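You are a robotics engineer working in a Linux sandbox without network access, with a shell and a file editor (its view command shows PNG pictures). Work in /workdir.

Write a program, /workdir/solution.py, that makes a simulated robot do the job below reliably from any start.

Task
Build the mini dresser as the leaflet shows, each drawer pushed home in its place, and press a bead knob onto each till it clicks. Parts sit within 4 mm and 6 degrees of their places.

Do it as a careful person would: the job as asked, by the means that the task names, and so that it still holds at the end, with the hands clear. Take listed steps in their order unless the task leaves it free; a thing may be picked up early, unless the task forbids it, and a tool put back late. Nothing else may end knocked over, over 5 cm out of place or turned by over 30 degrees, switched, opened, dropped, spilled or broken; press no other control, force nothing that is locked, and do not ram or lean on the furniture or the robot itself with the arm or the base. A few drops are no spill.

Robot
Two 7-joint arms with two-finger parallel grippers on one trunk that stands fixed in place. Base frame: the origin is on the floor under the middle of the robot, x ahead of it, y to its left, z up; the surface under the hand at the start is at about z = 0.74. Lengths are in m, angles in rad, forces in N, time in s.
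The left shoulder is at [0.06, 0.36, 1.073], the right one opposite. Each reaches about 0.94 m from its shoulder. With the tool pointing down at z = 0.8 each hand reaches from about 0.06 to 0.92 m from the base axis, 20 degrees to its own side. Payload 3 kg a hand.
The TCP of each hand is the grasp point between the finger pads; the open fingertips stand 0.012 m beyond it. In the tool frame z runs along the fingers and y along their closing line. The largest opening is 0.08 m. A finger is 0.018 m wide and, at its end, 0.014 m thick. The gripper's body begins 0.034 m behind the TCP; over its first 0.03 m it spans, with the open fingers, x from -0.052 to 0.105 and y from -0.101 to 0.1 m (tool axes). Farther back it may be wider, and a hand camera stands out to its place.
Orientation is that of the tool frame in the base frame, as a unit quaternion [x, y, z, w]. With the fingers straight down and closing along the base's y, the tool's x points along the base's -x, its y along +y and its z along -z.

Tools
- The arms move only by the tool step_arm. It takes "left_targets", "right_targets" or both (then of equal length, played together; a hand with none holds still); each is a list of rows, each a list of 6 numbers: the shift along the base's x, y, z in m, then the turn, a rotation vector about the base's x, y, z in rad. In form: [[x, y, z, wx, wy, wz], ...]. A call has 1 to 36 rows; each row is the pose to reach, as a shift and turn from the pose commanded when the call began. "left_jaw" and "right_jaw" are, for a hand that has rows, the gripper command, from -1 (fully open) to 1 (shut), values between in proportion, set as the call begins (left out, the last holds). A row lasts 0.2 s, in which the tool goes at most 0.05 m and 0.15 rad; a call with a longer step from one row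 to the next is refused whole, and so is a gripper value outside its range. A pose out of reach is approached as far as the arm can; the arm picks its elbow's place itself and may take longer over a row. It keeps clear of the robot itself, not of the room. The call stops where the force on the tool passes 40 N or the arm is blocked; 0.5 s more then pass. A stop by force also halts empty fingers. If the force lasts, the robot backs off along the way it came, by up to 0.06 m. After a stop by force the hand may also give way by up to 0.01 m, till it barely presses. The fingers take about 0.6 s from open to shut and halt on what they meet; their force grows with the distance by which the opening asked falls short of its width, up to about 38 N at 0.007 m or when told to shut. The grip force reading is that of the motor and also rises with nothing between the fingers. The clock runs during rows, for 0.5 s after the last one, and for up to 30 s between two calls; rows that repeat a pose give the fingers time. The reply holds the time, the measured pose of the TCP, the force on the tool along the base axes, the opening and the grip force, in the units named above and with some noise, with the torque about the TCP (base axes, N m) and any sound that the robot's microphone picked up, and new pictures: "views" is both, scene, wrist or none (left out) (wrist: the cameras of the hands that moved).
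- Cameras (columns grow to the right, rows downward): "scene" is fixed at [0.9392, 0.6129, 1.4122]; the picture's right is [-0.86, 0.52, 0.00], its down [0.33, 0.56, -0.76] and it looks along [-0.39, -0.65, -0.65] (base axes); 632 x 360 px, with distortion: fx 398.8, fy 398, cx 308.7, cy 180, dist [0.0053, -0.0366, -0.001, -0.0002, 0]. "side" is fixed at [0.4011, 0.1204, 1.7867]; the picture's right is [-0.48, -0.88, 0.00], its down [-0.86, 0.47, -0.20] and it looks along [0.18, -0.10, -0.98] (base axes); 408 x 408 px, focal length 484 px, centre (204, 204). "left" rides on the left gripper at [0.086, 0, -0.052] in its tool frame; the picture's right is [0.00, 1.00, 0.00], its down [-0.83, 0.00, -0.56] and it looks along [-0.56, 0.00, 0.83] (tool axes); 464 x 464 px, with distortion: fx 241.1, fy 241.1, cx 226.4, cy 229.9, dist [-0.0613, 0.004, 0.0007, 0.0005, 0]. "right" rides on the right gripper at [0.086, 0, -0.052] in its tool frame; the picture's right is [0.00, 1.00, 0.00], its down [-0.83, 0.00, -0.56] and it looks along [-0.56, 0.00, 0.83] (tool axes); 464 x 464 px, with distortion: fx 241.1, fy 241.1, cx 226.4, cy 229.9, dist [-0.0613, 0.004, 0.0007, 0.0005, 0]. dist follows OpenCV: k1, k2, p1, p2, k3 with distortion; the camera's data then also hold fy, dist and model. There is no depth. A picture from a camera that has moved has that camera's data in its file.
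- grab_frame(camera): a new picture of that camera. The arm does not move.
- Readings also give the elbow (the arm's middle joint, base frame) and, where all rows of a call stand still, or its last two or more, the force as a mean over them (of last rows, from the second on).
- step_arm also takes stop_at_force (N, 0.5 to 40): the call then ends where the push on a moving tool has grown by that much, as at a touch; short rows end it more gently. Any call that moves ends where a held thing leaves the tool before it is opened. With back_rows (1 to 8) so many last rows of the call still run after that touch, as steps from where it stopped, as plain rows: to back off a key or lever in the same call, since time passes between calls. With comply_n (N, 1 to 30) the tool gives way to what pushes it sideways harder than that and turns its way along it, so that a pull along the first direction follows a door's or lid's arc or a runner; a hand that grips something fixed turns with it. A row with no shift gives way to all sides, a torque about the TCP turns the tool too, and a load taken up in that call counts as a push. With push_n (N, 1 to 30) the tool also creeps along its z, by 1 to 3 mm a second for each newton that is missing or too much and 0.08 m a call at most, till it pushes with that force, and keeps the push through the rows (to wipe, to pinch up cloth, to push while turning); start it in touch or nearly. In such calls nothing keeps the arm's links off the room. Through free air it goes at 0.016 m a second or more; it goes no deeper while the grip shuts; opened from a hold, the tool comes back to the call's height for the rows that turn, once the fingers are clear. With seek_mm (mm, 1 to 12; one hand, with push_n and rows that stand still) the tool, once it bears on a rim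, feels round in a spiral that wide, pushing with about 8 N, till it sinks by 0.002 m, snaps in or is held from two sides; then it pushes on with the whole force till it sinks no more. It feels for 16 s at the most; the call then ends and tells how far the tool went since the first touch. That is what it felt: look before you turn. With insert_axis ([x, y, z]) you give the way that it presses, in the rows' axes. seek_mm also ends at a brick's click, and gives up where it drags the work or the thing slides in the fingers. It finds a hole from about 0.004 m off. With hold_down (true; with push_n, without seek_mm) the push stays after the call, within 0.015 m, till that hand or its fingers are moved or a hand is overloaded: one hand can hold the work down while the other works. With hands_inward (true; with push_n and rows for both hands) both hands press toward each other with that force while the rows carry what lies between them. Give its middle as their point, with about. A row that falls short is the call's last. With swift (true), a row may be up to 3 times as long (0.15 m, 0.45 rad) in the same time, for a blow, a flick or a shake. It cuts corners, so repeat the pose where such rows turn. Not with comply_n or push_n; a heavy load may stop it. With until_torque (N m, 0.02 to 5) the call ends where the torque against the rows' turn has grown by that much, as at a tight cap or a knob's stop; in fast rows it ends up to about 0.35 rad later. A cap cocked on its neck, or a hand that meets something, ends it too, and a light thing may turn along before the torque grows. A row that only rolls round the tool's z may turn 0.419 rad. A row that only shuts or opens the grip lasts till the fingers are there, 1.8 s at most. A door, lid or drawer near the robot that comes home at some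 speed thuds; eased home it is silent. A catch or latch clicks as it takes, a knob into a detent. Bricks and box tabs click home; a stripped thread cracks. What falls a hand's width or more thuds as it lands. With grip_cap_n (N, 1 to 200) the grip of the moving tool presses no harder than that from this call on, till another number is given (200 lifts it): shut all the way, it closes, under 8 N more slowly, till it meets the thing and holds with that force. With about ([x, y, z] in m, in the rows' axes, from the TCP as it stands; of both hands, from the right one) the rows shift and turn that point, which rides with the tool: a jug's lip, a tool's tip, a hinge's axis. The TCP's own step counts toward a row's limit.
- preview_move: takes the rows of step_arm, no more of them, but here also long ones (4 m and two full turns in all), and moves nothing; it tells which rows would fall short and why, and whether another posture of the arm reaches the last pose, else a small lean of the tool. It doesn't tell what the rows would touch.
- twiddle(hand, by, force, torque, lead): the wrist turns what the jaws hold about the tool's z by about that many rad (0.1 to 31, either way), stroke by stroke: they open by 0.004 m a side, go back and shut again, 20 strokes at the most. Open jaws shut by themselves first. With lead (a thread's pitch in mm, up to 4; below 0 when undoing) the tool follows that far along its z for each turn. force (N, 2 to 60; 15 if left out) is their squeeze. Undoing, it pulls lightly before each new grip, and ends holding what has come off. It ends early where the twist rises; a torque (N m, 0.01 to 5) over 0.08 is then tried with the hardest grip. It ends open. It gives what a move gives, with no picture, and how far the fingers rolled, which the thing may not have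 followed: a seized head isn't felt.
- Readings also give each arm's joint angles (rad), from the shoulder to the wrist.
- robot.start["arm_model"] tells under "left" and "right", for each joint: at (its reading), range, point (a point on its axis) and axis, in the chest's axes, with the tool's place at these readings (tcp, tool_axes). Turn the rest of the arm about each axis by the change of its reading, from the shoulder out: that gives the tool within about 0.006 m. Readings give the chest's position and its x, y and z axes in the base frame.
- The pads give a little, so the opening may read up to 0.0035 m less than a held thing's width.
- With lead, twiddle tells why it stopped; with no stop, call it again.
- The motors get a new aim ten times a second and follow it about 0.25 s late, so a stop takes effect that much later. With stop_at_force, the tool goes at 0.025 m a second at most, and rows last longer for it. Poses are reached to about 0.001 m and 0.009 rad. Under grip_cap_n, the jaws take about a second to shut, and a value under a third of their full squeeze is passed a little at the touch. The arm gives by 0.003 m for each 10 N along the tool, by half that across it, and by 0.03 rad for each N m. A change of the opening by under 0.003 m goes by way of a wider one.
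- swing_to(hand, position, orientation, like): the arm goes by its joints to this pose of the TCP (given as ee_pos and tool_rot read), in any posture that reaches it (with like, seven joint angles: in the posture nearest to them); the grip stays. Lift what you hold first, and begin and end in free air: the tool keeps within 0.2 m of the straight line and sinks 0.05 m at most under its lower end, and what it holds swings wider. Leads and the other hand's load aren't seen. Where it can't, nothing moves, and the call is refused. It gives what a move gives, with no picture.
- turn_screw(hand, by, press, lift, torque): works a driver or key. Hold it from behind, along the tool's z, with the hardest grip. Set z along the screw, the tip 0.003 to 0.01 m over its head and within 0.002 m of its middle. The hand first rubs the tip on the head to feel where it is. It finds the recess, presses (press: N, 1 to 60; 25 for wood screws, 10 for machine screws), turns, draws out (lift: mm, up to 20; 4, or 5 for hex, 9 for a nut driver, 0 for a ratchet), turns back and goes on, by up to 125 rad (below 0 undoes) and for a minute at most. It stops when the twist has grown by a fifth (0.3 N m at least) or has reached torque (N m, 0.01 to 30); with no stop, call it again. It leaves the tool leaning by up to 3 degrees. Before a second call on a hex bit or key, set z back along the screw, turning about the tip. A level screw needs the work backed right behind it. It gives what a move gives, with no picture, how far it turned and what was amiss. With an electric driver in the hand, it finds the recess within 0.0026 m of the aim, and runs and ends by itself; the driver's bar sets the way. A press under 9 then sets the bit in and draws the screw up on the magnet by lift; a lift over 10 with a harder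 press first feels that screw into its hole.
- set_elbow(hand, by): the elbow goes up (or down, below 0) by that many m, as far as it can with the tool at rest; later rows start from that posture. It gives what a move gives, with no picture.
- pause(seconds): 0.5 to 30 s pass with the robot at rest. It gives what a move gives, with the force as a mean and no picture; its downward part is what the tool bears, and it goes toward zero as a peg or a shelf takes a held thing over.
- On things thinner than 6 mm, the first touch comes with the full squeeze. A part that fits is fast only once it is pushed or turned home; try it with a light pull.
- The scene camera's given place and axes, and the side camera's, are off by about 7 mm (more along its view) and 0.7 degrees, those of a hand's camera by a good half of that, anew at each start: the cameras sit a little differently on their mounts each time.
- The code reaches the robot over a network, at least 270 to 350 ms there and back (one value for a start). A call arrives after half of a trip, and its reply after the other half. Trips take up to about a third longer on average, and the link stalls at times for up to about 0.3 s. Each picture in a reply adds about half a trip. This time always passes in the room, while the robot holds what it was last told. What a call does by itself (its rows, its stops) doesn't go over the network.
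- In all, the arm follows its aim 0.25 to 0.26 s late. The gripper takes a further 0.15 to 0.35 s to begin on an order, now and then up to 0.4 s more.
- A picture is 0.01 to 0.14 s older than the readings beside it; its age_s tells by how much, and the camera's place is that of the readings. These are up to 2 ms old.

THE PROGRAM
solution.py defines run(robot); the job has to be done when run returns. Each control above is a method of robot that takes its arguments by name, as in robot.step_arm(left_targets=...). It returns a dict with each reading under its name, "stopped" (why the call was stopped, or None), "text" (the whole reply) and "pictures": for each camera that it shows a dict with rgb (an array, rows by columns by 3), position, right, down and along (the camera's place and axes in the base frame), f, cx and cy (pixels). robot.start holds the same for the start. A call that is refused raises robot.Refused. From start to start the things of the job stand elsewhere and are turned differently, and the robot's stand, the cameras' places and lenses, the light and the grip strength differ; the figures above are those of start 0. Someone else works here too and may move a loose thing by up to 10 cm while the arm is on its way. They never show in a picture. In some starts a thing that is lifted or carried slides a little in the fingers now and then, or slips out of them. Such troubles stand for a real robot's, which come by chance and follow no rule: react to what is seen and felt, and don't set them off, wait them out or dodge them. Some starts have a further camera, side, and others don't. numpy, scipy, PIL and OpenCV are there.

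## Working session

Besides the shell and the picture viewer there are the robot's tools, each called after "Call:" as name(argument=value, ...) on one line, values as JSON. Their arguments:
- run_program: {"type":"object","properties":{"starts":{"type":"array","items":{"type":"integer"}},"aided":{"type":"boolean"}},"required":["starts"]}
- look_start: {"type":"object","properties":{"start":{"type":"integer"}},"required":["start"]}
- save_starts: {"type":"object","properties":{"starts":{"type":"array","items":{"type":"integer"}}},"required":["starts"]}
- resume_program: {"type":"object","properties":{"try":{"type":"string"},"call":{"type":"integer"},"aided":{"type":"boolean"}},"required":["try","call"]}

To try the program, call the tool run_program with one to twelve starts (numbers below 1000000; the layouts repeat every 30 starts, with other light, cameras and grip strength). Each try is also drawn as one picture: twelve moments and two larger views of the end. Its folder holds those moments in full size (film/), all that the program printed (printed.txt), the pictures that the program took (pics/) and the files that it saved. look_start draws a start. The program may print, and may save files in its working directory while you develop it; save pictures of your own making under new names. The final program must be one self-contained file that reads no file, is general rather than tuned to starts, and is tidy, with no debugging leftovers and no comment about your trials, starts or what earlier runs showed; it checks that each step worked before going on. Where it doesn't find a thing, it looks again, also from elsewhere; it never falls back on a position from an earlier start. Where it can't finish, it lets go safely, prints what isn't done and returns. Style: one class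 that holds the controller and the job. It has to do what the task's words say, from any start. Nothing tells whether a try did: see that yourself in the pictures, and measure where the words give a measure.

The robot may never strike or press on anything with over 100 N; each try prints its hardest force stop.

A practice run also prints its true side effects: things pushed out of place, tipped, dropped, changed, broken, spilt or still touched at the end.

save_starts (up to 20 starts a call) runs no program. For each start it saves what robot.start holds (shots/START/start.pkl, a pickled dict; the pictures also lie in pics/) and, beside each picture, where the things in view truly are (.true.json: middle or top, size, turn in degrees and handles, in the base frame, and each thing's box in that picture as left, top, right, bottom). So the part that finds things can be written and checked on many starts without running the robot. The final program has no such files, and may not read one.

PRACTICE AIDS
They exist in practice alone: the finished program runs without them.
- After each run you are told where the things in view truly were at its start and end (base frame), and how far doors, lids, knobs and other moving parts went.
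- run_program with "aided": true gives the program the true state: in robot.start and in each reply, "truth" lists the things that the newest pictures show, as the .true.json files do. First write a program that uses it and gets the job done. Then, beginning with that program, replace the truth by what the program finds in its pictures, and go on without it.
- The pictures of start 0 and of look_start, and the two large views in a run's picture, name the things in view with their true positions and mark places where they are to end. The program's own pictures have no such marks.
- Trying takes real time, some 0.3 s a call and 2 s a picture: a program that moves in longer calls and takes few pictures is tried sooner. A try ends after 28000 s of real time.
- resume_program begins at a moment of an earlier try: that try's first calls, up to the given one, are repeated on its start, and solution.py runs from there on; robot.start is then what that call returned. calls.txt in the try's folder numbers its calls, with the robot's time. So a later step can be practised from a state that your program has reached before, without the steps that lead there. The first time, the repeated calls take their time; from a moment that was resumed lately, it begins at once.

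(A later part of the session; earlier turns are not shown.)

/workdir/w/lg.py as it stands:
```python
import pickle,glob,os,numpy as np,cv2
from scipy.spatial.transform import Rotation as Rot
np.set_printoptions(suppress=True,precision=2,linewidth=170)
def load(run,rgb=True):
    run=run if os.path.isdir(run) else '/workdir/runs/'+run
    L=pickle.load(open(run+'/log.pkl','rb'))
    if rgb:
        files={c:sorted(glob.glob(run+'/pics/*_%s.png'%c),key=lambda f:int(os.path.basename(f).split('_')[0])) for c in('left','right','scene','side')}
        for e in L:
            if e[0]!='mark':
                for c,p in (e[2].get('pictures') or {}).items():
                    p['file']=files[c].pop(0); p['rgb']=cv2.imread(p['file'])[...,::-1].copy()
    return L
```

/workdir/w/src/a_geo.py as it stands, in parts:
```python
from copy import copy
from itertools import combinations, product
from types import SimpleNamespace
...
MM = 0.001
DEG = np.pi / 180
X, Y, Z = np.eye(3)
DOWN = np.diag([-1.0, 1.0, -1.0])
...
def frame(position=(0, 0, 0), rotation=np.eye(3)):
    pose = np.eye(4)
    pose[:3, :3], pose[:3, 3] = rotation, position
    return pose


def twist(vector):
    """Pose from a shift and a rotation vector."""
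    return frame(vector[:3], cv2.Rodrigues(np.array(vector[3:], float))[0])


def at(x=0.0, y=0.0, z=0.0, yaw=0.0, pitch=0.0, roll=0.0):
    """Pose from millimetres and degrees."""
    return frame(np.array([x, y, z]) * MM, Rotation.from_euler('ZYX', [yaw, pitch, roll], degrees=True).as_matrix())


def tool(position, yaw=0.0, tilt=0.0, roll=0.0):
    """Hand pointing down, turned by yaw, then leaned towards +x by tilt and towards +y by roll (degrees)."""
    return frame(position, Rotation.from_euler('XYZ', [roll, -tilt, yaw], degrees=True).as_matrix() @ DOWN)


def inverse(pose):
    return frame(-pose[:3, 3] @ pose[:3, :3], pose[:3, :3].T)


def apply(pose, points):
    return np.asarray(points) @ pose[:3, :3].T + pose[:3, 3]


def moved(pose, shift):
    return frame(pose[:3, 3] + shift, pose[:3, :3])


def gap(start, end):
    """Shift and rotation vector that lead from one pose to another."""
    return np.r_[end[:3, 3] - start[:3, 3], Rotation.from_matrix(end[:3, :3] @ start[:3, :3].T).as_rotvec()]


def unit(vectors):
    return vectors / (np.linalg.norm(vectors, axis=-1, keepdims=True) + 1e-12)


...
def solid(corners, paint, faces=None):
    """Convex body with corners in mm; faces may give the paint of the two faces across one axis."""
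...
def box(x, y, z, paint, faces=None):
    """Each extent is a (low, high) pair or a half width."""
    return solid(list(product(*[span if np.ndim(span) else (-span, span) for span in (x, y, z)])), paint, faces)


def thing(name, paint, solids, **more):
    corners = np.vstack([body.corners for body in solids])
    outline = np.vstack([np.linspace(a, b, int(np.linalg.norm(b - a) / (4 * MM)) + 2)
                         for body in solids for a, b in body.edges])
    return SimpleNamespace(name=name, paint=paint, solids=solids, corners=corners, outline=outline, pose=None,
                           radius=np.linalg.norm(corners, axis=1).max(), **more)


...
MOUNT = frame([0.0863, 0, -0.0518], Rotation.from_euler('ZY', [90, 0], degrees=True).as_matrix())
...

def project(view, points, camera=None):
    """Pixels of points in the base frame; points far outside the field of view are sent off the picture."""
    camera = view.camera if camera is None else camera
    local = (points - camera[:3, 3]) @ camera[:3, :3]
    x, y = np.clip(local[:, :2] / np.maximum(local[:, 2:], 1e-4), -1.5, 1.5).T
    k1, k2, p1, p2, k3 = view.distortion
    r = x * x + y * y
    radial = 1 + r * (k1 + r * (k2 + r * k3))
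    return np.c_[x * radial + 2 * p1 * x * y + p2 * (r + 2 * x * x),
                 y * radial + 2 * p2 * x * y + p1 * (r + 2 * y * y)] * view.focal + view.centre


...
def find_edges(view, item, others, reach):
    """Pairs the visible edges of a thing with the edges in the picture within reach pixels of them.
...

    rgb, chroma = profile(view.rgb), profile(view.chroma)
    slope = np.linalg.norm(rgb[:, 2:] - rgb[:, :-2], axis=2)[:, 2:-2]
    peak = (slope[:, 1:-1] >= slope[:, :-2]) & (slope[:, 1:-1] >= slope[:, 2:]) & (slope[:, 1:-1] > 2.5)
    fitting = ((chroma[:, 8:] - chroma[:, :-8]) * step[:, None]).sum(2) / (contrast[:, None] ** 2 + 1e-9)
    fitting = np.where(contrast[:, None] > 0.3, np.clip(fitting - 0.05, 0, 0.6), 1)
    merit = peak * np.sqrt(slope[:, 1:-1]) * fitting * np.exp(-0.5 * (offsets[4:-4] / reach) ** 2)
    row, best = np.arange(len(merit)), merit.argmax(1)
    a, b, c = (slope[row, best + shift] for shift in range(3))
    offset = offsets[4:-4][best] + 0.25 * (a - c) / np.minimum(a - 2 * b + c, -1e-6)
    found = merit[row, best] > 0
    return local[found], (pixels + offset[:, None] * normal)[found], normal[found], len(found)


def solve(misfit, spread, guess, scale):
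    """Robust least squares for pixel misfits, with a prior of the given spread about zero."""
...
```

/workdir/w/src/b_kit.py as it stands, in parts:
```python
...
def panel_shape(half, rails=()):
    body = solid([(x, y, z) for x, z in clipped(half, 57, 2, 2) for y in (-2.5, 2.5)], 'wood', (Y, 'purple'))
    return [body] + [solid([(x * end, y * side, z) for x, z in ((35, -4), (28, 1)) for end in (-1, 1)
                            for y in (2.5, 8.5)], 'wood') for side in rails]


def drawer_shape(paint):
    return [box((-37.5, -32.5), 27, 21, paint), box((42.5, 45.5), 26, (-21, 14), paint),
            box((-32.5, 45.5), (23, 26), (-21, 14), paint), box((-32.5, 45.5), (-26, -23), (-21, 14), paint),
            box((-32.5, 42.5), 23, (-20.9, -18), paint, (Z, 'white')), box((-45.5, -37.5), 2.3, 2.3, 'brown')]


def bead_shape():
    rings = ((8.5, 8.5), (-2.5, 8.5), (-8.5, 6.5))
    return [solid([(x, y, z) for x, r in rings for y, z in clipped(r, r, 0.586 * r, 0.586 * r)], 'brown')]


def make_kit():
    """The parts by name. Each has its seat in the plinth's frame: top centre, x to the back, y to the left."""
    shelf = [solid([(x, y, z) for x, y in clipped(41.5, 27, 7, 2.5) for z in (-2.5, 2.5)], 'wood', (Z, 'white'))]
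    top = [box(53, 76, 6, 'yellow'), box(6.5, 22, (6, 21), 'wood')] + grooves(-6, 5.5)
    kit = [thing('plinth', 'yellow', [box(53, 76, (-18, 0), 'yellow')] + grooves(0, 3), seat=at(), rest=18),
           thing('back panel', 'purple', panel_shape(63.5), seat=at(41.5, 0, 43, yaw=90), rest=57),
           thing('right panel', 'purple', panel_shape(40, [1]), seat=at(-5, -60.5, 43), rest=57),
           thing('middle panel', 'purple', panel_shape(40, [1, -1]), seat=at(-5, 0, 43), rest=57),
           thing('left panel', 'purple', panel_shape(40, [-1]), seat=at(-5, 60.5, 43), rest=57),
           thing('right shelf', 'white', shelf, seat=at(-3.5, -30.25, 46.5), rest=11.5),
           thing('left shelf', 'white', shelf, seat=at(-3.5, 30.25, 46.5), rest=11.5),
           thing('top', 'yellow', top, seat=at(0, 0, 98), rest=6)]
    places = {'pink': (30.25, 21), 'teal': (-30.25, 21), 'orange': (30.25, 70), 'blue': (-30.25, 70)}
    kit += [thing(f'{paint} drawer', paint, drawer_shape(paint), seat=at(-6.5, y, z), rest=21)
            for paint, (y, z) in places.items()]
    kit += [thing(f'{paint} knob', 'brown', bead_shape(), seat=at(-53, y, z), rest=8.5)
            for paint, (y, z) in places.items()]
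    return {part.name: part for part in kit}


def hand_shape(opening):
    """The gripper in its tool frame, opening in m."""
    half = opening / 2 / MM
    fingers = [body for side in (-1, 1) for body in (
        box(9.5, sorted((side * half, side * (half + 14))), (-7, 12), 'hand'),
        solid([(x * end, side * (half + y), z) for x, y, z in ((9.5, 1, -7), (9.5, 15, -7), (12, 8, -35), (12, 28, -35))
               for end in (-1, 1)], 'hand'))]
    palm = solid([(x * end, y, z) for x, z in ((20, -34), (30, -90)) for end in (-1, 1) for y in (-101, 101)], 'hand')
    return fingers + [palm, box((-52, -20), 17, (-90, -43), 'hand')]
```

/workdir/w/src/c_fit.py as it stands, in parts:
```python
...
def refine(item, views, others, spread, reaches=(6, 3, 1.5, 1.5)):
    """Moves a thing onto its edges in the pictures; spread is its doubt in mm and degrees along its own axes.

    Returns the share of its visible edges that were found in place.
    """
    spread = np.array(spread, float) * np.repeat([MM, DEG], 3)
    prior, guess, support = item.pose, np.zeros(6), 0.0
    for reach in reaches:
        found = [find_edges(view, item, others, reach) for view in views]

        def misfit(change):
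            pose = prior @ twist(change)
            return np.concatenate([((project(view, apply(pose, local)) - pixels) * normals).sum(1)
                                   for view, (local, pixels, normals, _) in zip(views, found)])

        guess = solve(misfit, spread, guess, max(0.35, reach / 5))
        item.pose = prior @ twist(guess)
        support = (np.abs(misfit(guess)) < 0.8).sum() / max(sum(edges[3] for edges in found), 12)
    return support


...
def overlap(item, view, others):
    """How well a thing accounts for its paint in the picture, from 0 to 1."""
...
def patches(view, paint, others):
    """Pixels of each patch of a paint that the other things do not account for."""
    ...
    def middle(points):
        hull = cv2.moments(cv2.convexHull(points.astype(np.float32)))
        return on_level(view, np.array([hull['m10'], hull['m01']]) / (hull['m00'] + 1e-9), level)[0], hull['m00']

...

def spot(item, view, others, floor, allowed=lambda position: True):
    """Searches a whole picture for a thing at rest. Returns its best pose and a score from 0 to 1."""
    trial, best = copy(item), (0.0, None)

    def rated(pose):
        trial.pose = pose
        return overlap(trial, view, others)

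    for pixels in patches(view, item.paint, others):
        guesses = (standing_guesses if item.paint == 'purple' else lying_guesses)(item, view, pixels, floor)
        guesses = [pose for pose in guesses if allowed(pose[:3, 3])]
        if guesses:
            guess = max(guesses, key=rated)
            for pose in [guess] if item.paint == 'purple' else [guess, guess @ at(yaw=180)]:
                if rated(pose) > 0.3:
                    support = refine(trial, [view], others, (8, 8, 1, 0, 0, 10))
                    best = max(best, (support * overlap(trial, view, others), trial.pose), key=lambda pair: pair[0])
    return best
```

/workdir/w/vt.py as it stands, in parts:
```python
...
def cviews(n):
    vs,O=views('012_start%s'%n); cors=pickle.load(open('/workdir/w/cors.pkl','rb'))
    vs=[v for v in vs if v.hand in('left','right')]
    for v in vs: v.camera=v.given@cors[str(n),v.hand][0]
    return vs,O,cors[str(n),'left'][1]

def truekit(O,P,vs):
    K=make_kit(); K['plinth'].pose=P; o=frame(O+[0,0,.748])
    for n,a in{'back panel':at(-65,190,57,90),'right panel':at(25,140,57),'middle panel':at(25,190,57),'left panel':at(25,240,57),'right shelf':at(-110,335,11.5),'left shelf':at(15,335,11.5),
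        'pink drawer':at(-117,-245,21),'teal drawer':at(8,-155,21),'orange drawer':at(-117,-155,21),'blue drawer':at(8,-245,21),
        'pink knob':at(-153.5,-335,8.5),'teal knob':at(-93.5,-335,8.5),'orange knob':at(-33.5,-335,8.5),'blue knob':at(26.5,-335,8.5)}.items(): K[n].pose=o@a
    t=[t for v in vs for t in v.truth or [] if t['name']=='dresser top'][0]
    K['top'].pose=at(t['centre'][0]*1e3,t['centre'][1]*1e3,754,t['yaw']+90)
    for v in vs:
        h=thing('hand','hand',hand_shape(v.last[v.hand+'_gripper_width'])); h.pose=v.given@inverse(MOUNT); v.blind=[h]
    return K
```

View /workdir/w/a.png

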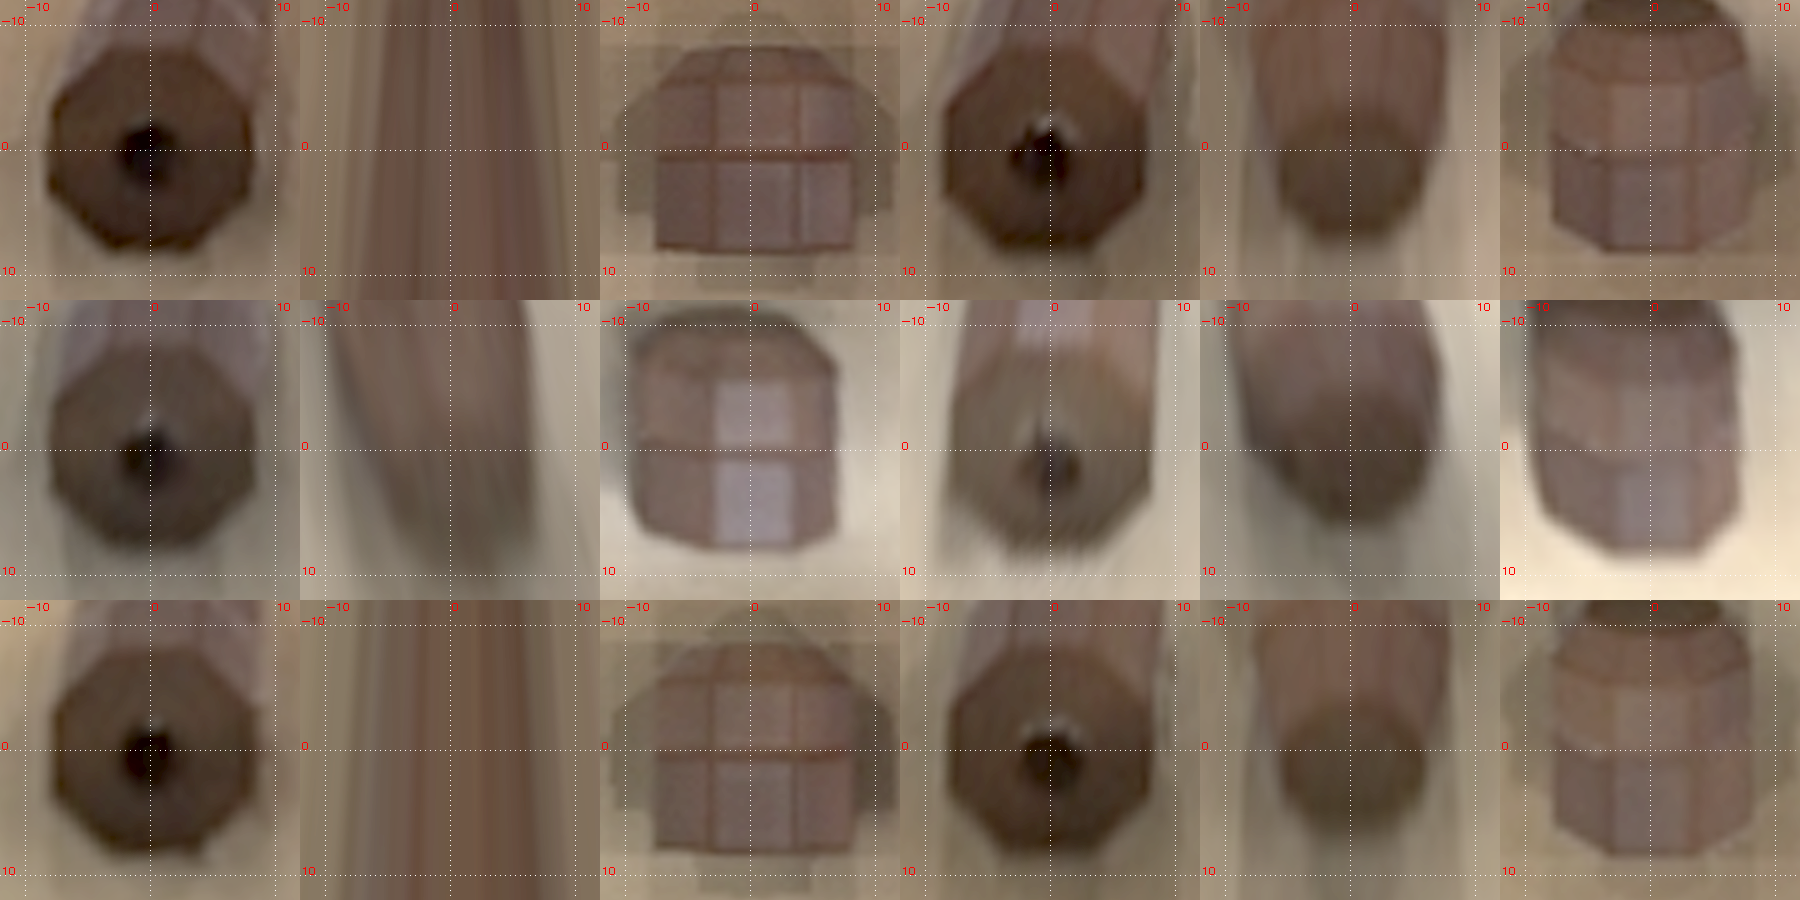

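```bash
cd /workdir/runs; for r in 007_start0 008_start0 009_start0 010_start0 011_*; do echo == $r; grep -n -B3 -A2 "down" $r/printed.txt | grep -A3 -B2 " 8[89][0-9]\.[0-9] *\]" | cut -c1-260 | head -14; done; python - <<'EOF'
import json
for t in json.load(open('/workdir/shots/0/pics/000_scene.true.json'))['things']: print({k:v for k,v in t.items() if k!='box'})
EOF
```

```text
== 007_start0
== 008_start0
== 009_start0
== 010_start0
== 011_start0
== 011_start1
== 011_start2
== 011_start3
== 011_start4
== 011_start6
{'name': 'side panel', 'centre': [0.71, 0.232, 0.805], 'size': [0.08, 0.011, 0.114], 'yaw': 0.0, 'tilt': 0, 'foot_top_z': [0.748, 0.861]}
{'name': 'middle panel', 'centre': [0.71, 0.185, 0.805], 'size': [0.08, 0.017, 0.114], 'yaw': 0.0, 'tilt': 0, 'foot_top_z': [0.748, 0.861]}
{'name': 'side panel', 'centre': [0.71, 0.138, 0.805], 'size': [0.08, 0.011, 0.114], 'yaw': -180.0, 'tilt': 0, 'foot_top_z': [0.748, 0.861]}
{'name': 'wide panel', 'centre': [0.62, 0.185, 0.805], 'size': [0.127, 0.005, 0.114], 'yaw': -90.0, 'tilt': 0, 'foot_top_z': [0.748, 0.861]}
{'name': 'card shelf', 'centre': [0.7, 0.33, 0.759], 'size': [0.054, 0.083, 0.005], 'yaw': -90.0, 'tilt': 0, 'foot_top_z': [0.757, 0.762]}
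{'name': 'card shelf', 'centre': [0.575, 0.33, 0.759], 'size': [0.054, 0.083, 0.005], 'yaw': -90.0, 'tilt': 0, 'foot_top_z': [0.757, 0.762]}
{'name': 'dresser top', 'centre': [0.51, -0.033, 0.761], 'size': [0.152, 0.106, 0.027], 'yaw': -176.0, 'tilt': 0, 'foot_top_z': [0.748, 0.775]}
{'name': 'card drawer', 'centre': [0.568, -0.25, 0.769], 'size': [0.054, 0.042, 0.091], 'yaw': -90.0, 'tilt': 90, 'foot_top_z': [0.748, 0.79]}
{'name': 'card drawer', 'centre': [0.693, -0.16, 0.769], 'size': [0.054, 0.042, 0.091], 'yaw': -90.0, 'tilt': 90, 'foot_top_z': [0.748, 0.79]}
{'name': 'card drawer', 'centre': [0.568, -0.16, 0.769], 'size': [0.054, 0.042, 0.091], 'yaw': -90.0, 'tilt': 90, 'foot_top_z': [0.748, 0.79]}
{'name': 'card drawer', 'centre': [0.693, -0.25, 0.769], 'size': [0.054, 0.042, 0.091], 'yaw': -90.0, 'tilt': 90, 'foot_top_z': [0.748, 0.79]}
{'name': 'bead knob', 'centre': [0.712, -0.34, 0.756], 'size': [0.017, 0.017, 0.017], 'yaw': -90.0, 'tilt': 90, 'foot_top_z': [0.748, 0.765]}
{'name': 'bead knob', 'centre': [0.652, -0.34, 0.756], 'size': [0.017, 0.017, 0.017], 'yaw': -90.0, 'tilt': 90, 'foot_top_z': [0.748, 0.765]}
{'name': 'bead knob', 'centre': [0.592, -0.34, 0.756], 'size': [0.017, 0.017, 0.017], 'yaw': -90.0, 'tilt': 90, 'foot_top_z': [0.748, 0.765]}
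{'name': 'bead knob', 'centre': [0.532, -0.34, 0.756], 'size': [0.017, 0.017, 0.017], 'yaw': -90.0, 'tilt': 90, 'foot_top_z': [0.748, 0.765]}
{'name': 'mini dresser board', 'centre': [0.615, -0.005, 0.75], 'size': [0.8, 0.32, 0.02], 'yaw': -90.0, 'tilt': 0, 'foot_top_z': [0.74, 0.76]}
```

```bash
cd /workdir/runs; for r in 008_start0 011_*; do echo == $r; grep -n -B3 -A1 "top \[" $r/printed.txt | cut -c1-230 | head -9; done; cat ../w/head.py | sed -n 1,70p
```

```text
== 008_start0
3-   T middle panel [-0.004  0.     0.809] 0.0 0
4-   T side panel [-0.005 -0.057  0.809] -180.0 1
5-   T wide panel [0.044 0.001 0.809] -90.0 2
6:   T dresser top [ 0.001 -0.001  0.886] -90.0 0
7-  l 197.1 [ 0.0014 -0.0012  0.891 ] [ 0.7 -0.1  9.2] [-0.  -0.1  0. ] F [-0.5, 0.3, 1.5] w 0.0435 stopped in row 7 (left hand): TOUCH
--
10-   T middle panel [-0.004  0.001  0.809] 0.0 0
11-   T side panel [-0.005 -0.057  0.809] -180.0 1
12-   T wide panel [0.044 0.001 0.809] -90.0 2
== 011_start0
30-set 157.2 [-0.0645  0.03    0.8175] F [1.2, 0.1, 0.4] w 0.0534 [ 0.34  0.63  0.2   1.94 -0.62  0.41  1.03]
31-home 166.8 [-0.0582  0.0299  0.8193] F [0.0, -0.1, 0.6] w 0.01 [ 0.46  0.62  0.05  1.96 -0.77  0.31  1.21]
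32-      pan [ 42  -4 814] -90/5 | she [ -4  30 812] -90/0 | she [ -4 -30 812] -90/0
33:      top [-175  -28  761] -176/0
34-grip 182.2 [-0.1746 -0.0283  0.7747] F [-0.5, -0.8, 0.0] w 0.0434 [ 0.3   0.69  0.4   1.99 -0.48  0.56 -0.46]
35:      pan [ -5  58 809] 0/0 | pan [ -4   0 809] 0/0 | pan [ -4 -57 809] 180/0 | pan [ 42   1 809] -90/0 | top [ -1  -1 884] -90/0
36-  l 195.6 [-4.000e-04 -1.400e-03  8.917e-01] [ 0.  -0.7 10.8] [0.2 0.1 0. ] F [0.9, 0.0, 0.2] w 0.0434 stopped in row 8 (left hand): TOUCH
37-down 195.6 [-4.000e-04 -1.400e-03  8.917e-01] F [0.9, 0.0, 0.2] w 0.0434 [ 0.35  0.76  0.24  1.44 -0.2   0.98  0.63]
38:      pan [ 42   1 809] -90/0 | top [  0   1 872] -90/0
== 011_start1
29-set 157.2 [-0.0651  0.03    0.8172] F [-0.8, -0.1, -0.9] w 0.0536 [-0.21  0.55  0.7   2.27 -1.21  0.46  1.49]
30-home 165.3 [-0.0577  0.0304  0.8197] F [0.1, -0.3, 0.4] w 0.0093 [-0.15  0.52  0.63  2.26 -1.45  0.43  1.72]
31-      pan [ 42   0 809] -90/0 | she [ -3  30 812] -90/0 | she [ -4 -31 812] -90/0
32:      top [-176  143  761] -91/0
33-grip 178.6 [-0.1755  0.1428  0.7737] F [-0.5, 0.0, -0.5] w 0.0436 [ 0.1   0.32  0.24  2.7  -0.51  0.16  0.82]
34:      pan [ -5  58 809] 0/0 | pan [ -5   0 809] 0/0 | pan [ -5 -58 809] -180/0 | pan [ 42   0 809] -90/0 | top [ -1  -1 886] -91/0
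35-  l 190.7 [-1.000e-04 -7.000e-04  8.841e-01] [0.  0.3 2.1] [ 0.1 -0.  -0. ] F [-0.6, -0.4, 0.5] w 0.0436 stopped in row 11 (left hand): TOUCH
36-down 190.7 [-1.000e-04 -7.000e-04  8.841e-01] F [-0.6, -0.4, 0.5] w 0.0436 [ 0.06  0.5   0.5   1.97 -0.34  0.76  0.76]
37:      pan [ 42   0 809] -90/0 | top [  0  -1 872] -91/0
== 011_start2
29-set 159.3 [-0.064   0.029   0.8184] F [0.5, 0.2, -0.8] w 0.0532 [ 0.3   0.35  0.23  2.43 -0.98  0.24  1.44]
30-home 168.7 [-0.0577  0.0298  0.8197] F [0.1, -0.1, -0.3] w 0.0102 [ 0.44  0.35  0.08  2.4  -1.32  0.21  1.78]
31-      pan [ 42   1 809] -89/0 | she [ -3  31 812] -90/0 | she [ -4 -29 812] -90/0
32:      top [-197   80  761] 87/0
33-grip 181.8 [-0.1969  0.0803  0.7736] F [0.3, 0.6, -0.3] w 0.0434 [ 0.72  0.26 -0.01  2.8   0.02  0.08  0.63]
34:      pan [ -5  58 809] 0/0 | pan [ -4   1 809] 0/0 | pan [ -4 -56 809] -180/1 | pan [ 42   1 809] -89/0 | top [  0  -1 880] -89/1
35-  l 196.6 [ 0.     -0.0011  0.8962] [ 0.  -0.1 15.9] [0. 0. 0.] F [0.5, 0.6, 0.4] w 0.0433 stopped in row 2 (left hand): TOUCH
36-down 196.6 [ 0.     -0.0011  0.8962] F [0.5, 0.6, 0.4] w 0.0433 [ 1.21  0.39 -0.63  2.13  0.35  0.73 -2.78]
37:      pan [ 42   1 809] -89/0 | top [  0   0 875] -89/3
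== 011_start3
30-set 154.7 [-0.0654  0.03    0.8172] F [-1.3, -0.6, -0.4] w 0.0535 [ 0.32  0.66  0.11  1.88 -0.44  0.39  0.8 ]
31-home 164.3 [-0.0586  0.0294  0.8198] F [0.0, -0.9, -0.5] w 0.0103 [ 0.42  0.66 -0.01  1.91 -0.61  0.26  0.97]
32-      pan [ 41   0 809] -90/0 | she [ -4  30 812] -90/0 | she [ -3 -30 812] -90/0
33:      top [-163   25  761] -27/0
34-grip 179.7 [-0.1627  0.0241  0.7746] F [-0.4, 1.1, 0.5] w 0.0437 [ 0.16  0.65  0.34  2.03 -0.41  0.52 -1.24]
35:      pan [ -5  58 809] 0/0 | pan [ -5   0 809] 0/0 | pan [ -5 -58 809] 180/0 | pan [ 41   0 809] -90/0 | top [  2  -1 884] -90/0
36-  l 192.4 [-2.00e-04 -6.00e-04  8.92e-01] [-0.4  0.3 10.5] [ 0.1 -0.1  0. ] F [0.0, 0.3, 0.4] w 0.0437 stopped in row 7 (left hand): TOUCH
37-down 192.4 [-2.00e-04 -6.00e-04  8.92e-01] F [0.0, 0.3, 0.4] w 0.0437 [ 0.08  0.88  0.51  1.3  -0.45  1.06 -2.49]
38:      pan [ 41   0 809] -90/0 | top [  0  -1 876] -91/3
== 011_start4
29-set 153.7 [-0.0647  0.03    0.8172] F [0.3, 0.2, 0.1] w 0.0539 [ 0.03  0.4   0.35  2.38 -1.    0.25  1.3 ]
30-home 163.2 [-0.0579  0.0295  0.8206] F [0.2, 0.9, -0.7] w 0.0089 [ 0.19  0.39  0.17  2.35 -1.37  0.2   1.66]
31-      pan [ 42  -3 814] -90/5 | she [ -3  30 812] -90/0 | she [ -4 -30 812] -90/0
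32:      top [-170  -20  761] -162/0
33-grip 177.0 [-0.1699 -0.0201  0.7736] F [-0.2, -0.8, 0.0] w 0.0437 [ 0.58  0.39  0.08  2.51 -0.15  0.24 -0.46]
34:      pan [ -5  59 809] 0/0 | pan [ -4   1 809] 0/0 | pan [ -4 -56 809] -180/1 | pan [ 42   1 809] -90/0 | top [ -1   0 885] -90/0
35-  l 189.0 [-9.000e-04 -2.000e-04  8.916e-01] [-0.5 -0.7 10.7] [-0.3  0.2  0. ] F [-0.7, -0.8, 0.8] w 0.0437 stopped in row 6 (left hand): TOUCH
36-down 189.0 [-9.000e-04 -2.000e-04  8.916e-01] F [-0.7, -0.8, 0.8] w 0.0437 [ 0.35  0.36  0.12  2.08 -0.06  0.7   0.51]
37:      pan [ 42   1 809] -90/0 | top [ -1   0 875] -89/3
== 011_start6
30-set 163.5 [-0.0647  0.0296  0.8174] F [0.1, 0.6, 0.0] w 0.0534 [-0.02  0.49  0.38  2.24 -0.95  0.31  1.19]
31-home 173.1 [-0.0584  0.0298  0.8191] F [0.3, -0.6, -0.3] w 0.0103 [ 0.13  0.48  0.2   2.23 -1.23  0.22  1.49]
32-      pan [ 42   0 809] -90/0 | she [ -4  30 812] -90/0 | she [ -5 -30 812] -90/0
33:      top [-211  167  761] 91/0
34-grip 189.5 [-0.2111  0.1667  0.7739] F [0.8, 0.8, 0.7] w 0.0434 [ 0.45  0.28 -0.11  2.75  0.28  0.11 -3.07]
35:      pan [ -4  58 809] 0/0 | pan [ -4   0 809] 0/0 | pan [ -4 -58 809] -180/0 | pan [ 42   0 809] -90/0 | top [  0   1 885] -90/0
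36-  l 208.1 [-2.000e-04  1.700e-03  8.907e-01] [0.  0.9 9.8] [-0.7  0.1 -0.1] F [0.3, 0.2, 0.3] w 0.0434 stopped in row 7 (left hand): TOUCH
37-down 208.1 [-2.000e-04  1.700e-03  8.907e-01] F [0.3, 0.2, 0.3] w 0.0434 [ 0.21  0.49  0.24  1.9  -0.15  0.77  0.52]
38:      pan [ 42   0 809] -90/0 | top [  0   1 875] -90/3
import numpy as np, pickle
from scipy.spatial.transform import Rotation as Rot
def RV(v): return Rot.from_rotvec(v).as_matrix()
DOWN=np.diag([-1.,1,-1])
def ori(yaw=0,tilt=0,roll=0):
    """tool down, turned by yaw about z, then tipped forward (+x) by tilt; degrees"""
    return RV([np.radians(roll),0,0])@RV([0,-np.radians(tilt),0])@RV([0,0,np.radians(yaw)])@DOWN
class X:
    def __init__(s,robot):
        s.r=robot; s.last=robot.start; s.cmd={}; s.log=[]; s.loud=False; s.O=np.zeros(3)
        for h in('left','right'): s.sync(h)
    def pose(s,h): return np.array(s.last[h+'_ee_pos']),Rot.from_quat(s.last[h+'_tool_rot']).as_matrix()
    def sync(s,h): s.cmd[h]=s.pose(h)
    def move(s,h,p=None,R=None,step=0.04,turn=0.13,jaw=None,hold=0,**kw):
        p0,R0=s.pose(h)
        p=p0 if p is None else np.array(p,float); R=R0 if R is None else R
        w=Rot.from_matrix(R@R0.T).as_rotvec(); d=p-p0
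        n=max(1,int(np.ceil(max(np.linalg.norm(d)/step,np.linalg.norm(w)/turn))))
        if n+hold>36:
            s.move(h,p0+d/2,RV(w/2)@R0,step,turn,jaw)
            return s.move(h,p,R,step,turn,None,hold,**kw)
        rows=[list(np.r_[d,w]*min(1,(i+1)/n)) for i in range(n+hold)]
        a={h+'_targets':[[float(x) for x in r] for r in rows]}
        if jaw is not None: a[h+'_jaw']=float(jaw)
        s.last=s.r.step_arm(**a,**kw)
        s.cmd[h]=(p,R)
        s.say(h,p,R)
        return s.last
    def say(s,h,p,R):
        q,Q=s.pose(h)
        e=s.extra().replace('the force on the tool changed by as much as was asked','TOUCH').split('; the commanded')[0]
        if s.loud or e: print(' ',h[0],s.last['time_s'],(q-s.O).round(4),((q-p)*1e3).round(1),np.degrees(Rot.from_matrix(Q@R.T).as_rotvec()).round(1),'F',s.last[h+'_wrist_force'],'w',s.last[h+'_gripper_width'],e)
    def note(s,h,t):
        print(t,s.last['time_s'],(s.pose(h)[0]-s.O).round(4),'F',s.last[h+'_wrist_force'],'w',s.last[h+'_gripper_width'],np.round(s.last[h+'_joint angles'],2))
    def truth(s,r,*names):
        for t in r.get('truth') or []:
            if any(n in t['name'] for n in names): print('   T',t['name'],(np.array(t['centre'])-s.O).round(3),t['yaw'],t['tilt'])
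    def fine(s,h,p,R,n=1,tp=0.0008,tr=0.008,**kw):
        s.move(h,p,R,hold=1,**kw)
        for i in range(n):
            q,Q=s.pose(h)
            if np.linalg.norm(q-p)<tp and Rot.from_matrix(Q@R.T).magnitude()<tr: break
            s.move(h,p,R,hold=1)
    def rel(s,h,d,**kw):
        p,R=s.pose(h); return s.move(h,p+d,R,**kw)
    def swing(s,h,p,R,like=None):
        a={} if like is None else {'like':[float(v) for v in like]}
        s.last=s.r.swing_to(hand=h,position=[float(v) for v in p],orientation=[float(v) for v in Rot.from_matrix(R).as_quat()],**a)
        s.say(h,np.array(p),R)
    def extra(s):
        return ' | '.join(l for l in s.last['text'].split('\n') if not l.startswith(('left_','right_','chest','time_s','left joints','right joints','stops so far')))
    def snap(s,cam,tag=''):
        r=s.r.grab_frame(camera=cam)
        s.log.append((tag,cam,r,dict(s.last)))
        return r
    def save(s,name='log.pkl'): pickle.dump(s.log,open(name,'wb'))
    def aim(s,h,target,dist,R,**kw):
        along=R@np.array([-.562,0,.827]); cam=np.array(target)-dist*along
        return s.move(h,cam-R@np.array([.086,0,-.052]),R,**kw)
Z=np.array([0,0,1.]); EX=np.array([1.,0,0]); EY=np.array([0,1.,0])
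```

```bash
cd /workdir/w; python - <<'EOF'
s=open('src/a_geo.py').read()
a=s.index("def tool("); b=s.index("def inverse")
s=s[:a]+'''def tool(x=0.0, y=0.0, z=0.0, yaw=0.0, tilt=0.0, roll=0.0):
    """Hand pointing down, turned by yaw, then leaned towards +x by tilt and towards +y by roll (mm, degrees)."""
    turn = Rotation.from_euler('XYZ', [roll, -tilt, yaw], degrees=True).as_matrix()
    return frame(np.array([x, y, z]) * MM, turn @ DOWN)


def coordinates(pose, middle):
    """The arguments of tool for a pose, with the yaw within half a turn of middle."""
    roll, tilt, yaw = Rotation.from_matrix(pose[:3, :3] @ DOWN).as_euler('XYZ', degrees=True)
    return np.r_[pose[:3, 3] / MM, (yaw - middle + 180) % 360 + middle - 180, -tilt, roll]


'''+s[b:]
s=s.replace('''def moved(pose, shift):
    return frame(pose[:3, 3] + shift, pose[:3, :3])
''','''def moved(pose, shift):
    return frame(pose[:3, 3] + shift, pose[:3, :3])


def raised(pose, height):
    return moved(pose, height * MM * Z)
''')
s=s.replace('''def unit(vectors)''','''def offset(reference, pose):
    """Shift in mm and turn in degrees of a pose, in the axes of a reference."""
    return gap(np.eye(4), inverse(reference) @ pose) / UNITS


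def apart(one, other):
    """Distance in mm and angle in degrees between two poses."""
    return np.linalg.norm(offset(one, other).reshape(2, 3), axis=1)


def unit(vectors)''')
s=s.replace("X, Y, Z = np.eye(3)","UNITS = np.repeat([MM, DEG], 3)\nX, Y, Z = np.eye(3)")
s=s.replace("    offset = offsets[4:-4][best]","    shift = offsets[4:-4][best]").replace("(pixels + offset[:, None] * normal)","(pixels + shift[:, None] * normal)").replace("(slope[row, best + shift] for shift in range(3))","(slope[row, best + i] for i in range(3))")
s=s.replace('''def project(view''','''def viewpoint(target, distance, yaw=0.0, lean=0.0):
    """Tool pose whose camera looks at a point from a distance in mm."""
    pose = at(yaw=yaw) @ tool(tilt=lean)
    return moved(pose, target - apply(pose @ MOUNT, distance * MM * Z))


def project(view''')
s=s.replace("from itertools import","from functools import lru_cache\nfrom itertools import")
open('src/a_geo.py','w').write(s)

s=open('src/b_kit.py').read()
s=s.replace("rings = ((8.5, 8.5), (-2.5, 8.5), (-8.5, 6.5))","rings = ((8.5, 8.1), (-5, 8.1), (-8.6, 5.7))").replace("seat=at(-53, y, z), rest=8.5","seat=at(-53, y, z), rest=8.1")
s=s.replace("box((-45.5, -37.5), 2.3, 2.3, 'brown')","box((-44.8, -37.5), 2.1, 2.1, 'brown')").replace("((35, -4), (28, 1))","((34, -4), (27.5, 1))")
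a=s.index("def hand_shape")
s=s[:a]+'''@lru_cache(None)
def hand_shape(opening):
    """The gripper with its camera and wrist, in the tool frame; opening in mm."""
    half = opening / 2
    shank = ((9.5, 1, -7), (9.5, 15, -7), (12, 3, -35), (12, 28, -35))
    fingers = [body for side in (-1, 1) for body in (
        box(9.5, sorted((side * half, side * (half + 14))), (-7, 12), 'hand'),
        solid([(x * end, side * (half + y), z) for x, y, z in shank for end in (-1, 1)], 'hand'))]
    palm = solid([(x * end, y, z) for x, z in ((20, -34), (30, -90)) for end in (-1, 1) for y in (-101, 101)], 'hand')
    camera = solid([(x, y, z) for x, z in ((96, -46), (113, -70), (95, -83), (77, -59)) for y in (-13, 13)], 'hand')
    return thing('hand', 'hand', fingers + [palm, camera, box((-52, -20), 17, (-90, -43), 'hand'),
                                            box(50, 50, (-240, -90), 'hand')])
'''
open('src/b_kit.py','w').write(s)
s=open('src/c_fit.py').read()
s=s.replace("spread = np.array(spread, float) * np.repeat([MM, DEG], 3)","spread = spread * UNITS")
a=s.index("def spot")
s=s[:a]+'''def spot(item, view, others, floor, allowed=lambda position: True):
    """Searches a whole picture for a thing at rest. Returns a score from 0 to 1 and the best pose."""
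    trial, found = copy(item), [(0.0, None)]
    standing = item.paint == 'purple'

    def rated(pose):
        trial.pose = pose
        return overlap(trial, view, others)

    for pixels in patches(view, item.paint, others):
        guesses = (standing_guesses if standing else lying_guesses)(item, view, pixels, floor)
        if guesses and allowed(guesses[0][:3, 3]):
            guess = max(guesses, key=rated)
            for yaw in [0] if standing else range(0, 360, 45 if item.paint == 'brown' else 180):
                if rated(guess @ at(yaw=yaw)) > 0.3:
                    support = refine(trial, [view], others, (8, 8, 1, 0, 0, 15))
                    found.append((support * overlap(trial, view, others), trial.pose))
    return max(found, key=lambda pair: pair[0])


def calibrate(views, plinth):
    """Fits the camera's error on its mount together with the plinth's pose. Returns the error and the support."""
    spread = np.r_[(4, 4, 4, 0.8, 0.8, 0.8) * UNITS, (20, 20, 2, 0, 0, 5) * UNITS]
    prior, guess = plinth.pose, np.zeros(12)
    for reach in 16, 8, 4, 2, 1.5:
        found = [find_edges(view, plinth, [], reach) for view in views]

        def misfit(change):
            mount, pose = twist(change[:6]), prior @ twist(change[6:])
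            return np.concatenate([((project(view, apply(pose, local), view.given @ mount) - pixels) * normals).sum(1)
                                   for view, (local, pixels, normals, _) in zip(views, found)])

        guess = solve(misfit, spread, guess, max(0.3, reach / 5))
        plinth.pose = prior @ twist(guess[6:])
        for view in views:
            view.camera = view.given @ twist(guess[:6])
    return twist(guess[:6]), (np.abs(misfit(guess)) < 0.8).sum() / max(sum(edges[3] for edges in found), 12)


def shade(view, pose, points):
    """Mean brightness at points given in mm in a thing's frame."""
    pixels = project(view, apply(pose, np.array(points) * MM)).astype(np.float32)
    return cv2.remap(view.rgb, pixels[None], None, cv2.INTER_LINEAR, borderMode=cv2.BORDER_REPLICATE).mean()
'''
open('src/c_fit.py','w').write(s)
s=open('vt.py').read()
s=s.replace("h=thing('hand','hand',hand_shape(v.last[v.hand+'_gripper_width']))","h=copy(hand_shape(round(1e3*v.last[v.hand+'_gripper_width'])))").replace("-335,8.5","-335,8.1")
open('vt.py','w').write(s)
EOF
cat > t9.py <<'EOF'
from vt import *
import time,sys
for n in sys.argv[1:] or (32,33,35,37,40,43,46,49,51,52,56,57):
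    vs,O,P=cviews(n); K=truekit(O,P,vs); t0=time.time()
    for v in [v for v in vs if v.tag=='bead']:
        out=[]
        for nm in('teal knob','orange knob','blue knob'):
            k=K[nm]; c=k.pose[:3,3]
            sc,p=spot(k,v,[o for o in K.values() if o is not k],0.748,lambda q:np.linalg.norm(q-c)<.03)
            if p is None: out.append('-'); continue
            e=8.5*np.sign((v.camera[:3,3]-p[:3,3])@p[:3,0]); a=np.arange(8)*np.pi/4
            r=shade(v,p,[(e,y,z) for y in(-.7,.7) for z in(-.7,.7)])/shade(v,p,np.c_[a*0+e,4.3*np.cos(a),4.3*np.sin(a)])
            out.append('%.2f d%.0f %s r%.2f'%(sc,np.linalg.norm(v.camera[:3,3]-c)/MM,offset(k.pose,p)[[0,1,5]].round().astype(int),r))
        print(n,out)
print(time.time()-t0)
EOF
(python t9.py 32 33 35 37 40 43 > /tmp/o1 &  python t9.py 46 49 51 52 56 57 > /tmp/o2; wait); cat /tmp/o1 /tmp/o2
```

```text
32 ['0.75 d134 [1 1 1] r1.00', '0.64 d146 [1 1 1] r0.92', '0.67 d179 [0 1 0] r1.01']
32 ['0.74 d191 [2 1 0] r0.19', '0.63 d148 [1 0 0] r0.27', '0.61 d121 [0 0 1] r0.46']
33 ['0.71 d162 [ 1  0 -1] r0.90', '0.65 d187 [1 0 1] r0.85', '0.50 d225 [   4    0 -178] r0.82']
33 ['0.72 d178 [1 0 0] r0.42', '0.63 d144 [1 0 0] r0.62', '0.65 d130 [1 0 0] r1.01']
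35 ['0.69 d132 [0 0 0] r0.98', '0.63 d143 [ 0  0 -1] r0.87', '0.62 d175 [   3    0 -180] r0.81']
35 ['0.73 d184 [1 0 0] r0.21', '0.66 d142 [ 0 -1  1] r0.38', '0.65 d118 [0 0 0] r0.66']
37 ['0.65 d138 [1 0 0] r1.00', '0.63 d151 [1 0 2] r0.87', '0.62 d184 [  3   0 180] r0.77']
37 ['0.73 d192 [0 0 1] r0.28', '0.66 d150 [0 0 0] r0.50', '0.61 d125 [ 0  0 -2] r0.64']
40 ['0.72 d133 [  1   0 179] r0.97', '0.62 d145 [1 0 3] r0.98', '0.74 d177 [   3    0 -180] r0.80']
40 ['0.83 d187 [ 1  1 -1] r0.41', '0.65 d146 [0 0 1] r0.27', '0.59 d121 [ 0  0 -1] r0.47']
43 ['0.74 d140 [ 0 -1 -1] r0.97', '0.64 d154 [ 0 -1  1] r0.90', '0.67 d187 [  2  -1 179] r0.80']
43 ['0.68 d198 [ 2 -1  2] r0.19', '0.72 d154 [ 1 -1  1] r0.37', '0.42 d125 [ 0 -1  1] r0.47']
4.969693422317505
46 ['0.76 d137 [0 0 1] r0.97', '0.68 d151 [ 0  0 -2] r0.95', '0.64 d185 [0 0 0] r0.99']
46 ['0.76 d192 [ 0  0 -1] r0.23', '0.62 d150 [ 0 -1  0] r0.27', '0.61 d124 [ 0 -1 -1] r0.45']
49 ['0.66 d135 [  1   0 180] r0.99', '0.62 d149 [1 0 1] r0.85', '0.69 d183 [0 0 1] r0.99']
49 ['0.72 d192 [ 2  0 -1] r0.19', '0.61 d149 [0 0 1] r0.26', '0.43 d121 [  1   0 178] r0.58']
51 ['0.59 d144 [   0    0 -180] r1.01', '0.69 d159 [0 0 1] r0.91', '0.58 d193 [   2    0 -180] r0.82']
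51 ['0.67 d195 [0 1 0] r0.22', '0.73 d154 [-1  0  0] r0.49', '0.59 d130 [-1  0  1] r0.59']
52 ['0.59 d139 [1 0 1] r0.97', '0.64 d150 [ 1  0 -1] r0.90', '0.62 d182 [   3    0 -180] r0.85']
52 ['0.73 d193 [1 0 0] r0.29', '0.63 d151 [ 0 -1  1] r0.44', '0.65 d125 [ 0  0 -1] r0.59']
56 ['0.69 d136 [0 0 0] r0.98', '0.72 d149 [0 0 0] r0.93', '0.73 d182 [0 0 1] r0.96']
56 ['0.75 d192 [1 0 0] r0.16', '0.72 d149 [0 0 0] r0.21', '0.50 d121 [ 0 -1  1] r0.44']
57 ['0.62 d162 [0 0 0] r0.91', '0.64 d186 [-1  0  0] r0.77', '0.48 d223 [-1  0  1] r0.95']
57 ['0.67 d175 [0 0 0] r0.28', '0.52 d143 [-1  0  0] r0.58', '0.38 d131 [-1  0 -1] r0.89']
5.7188804149627686
```

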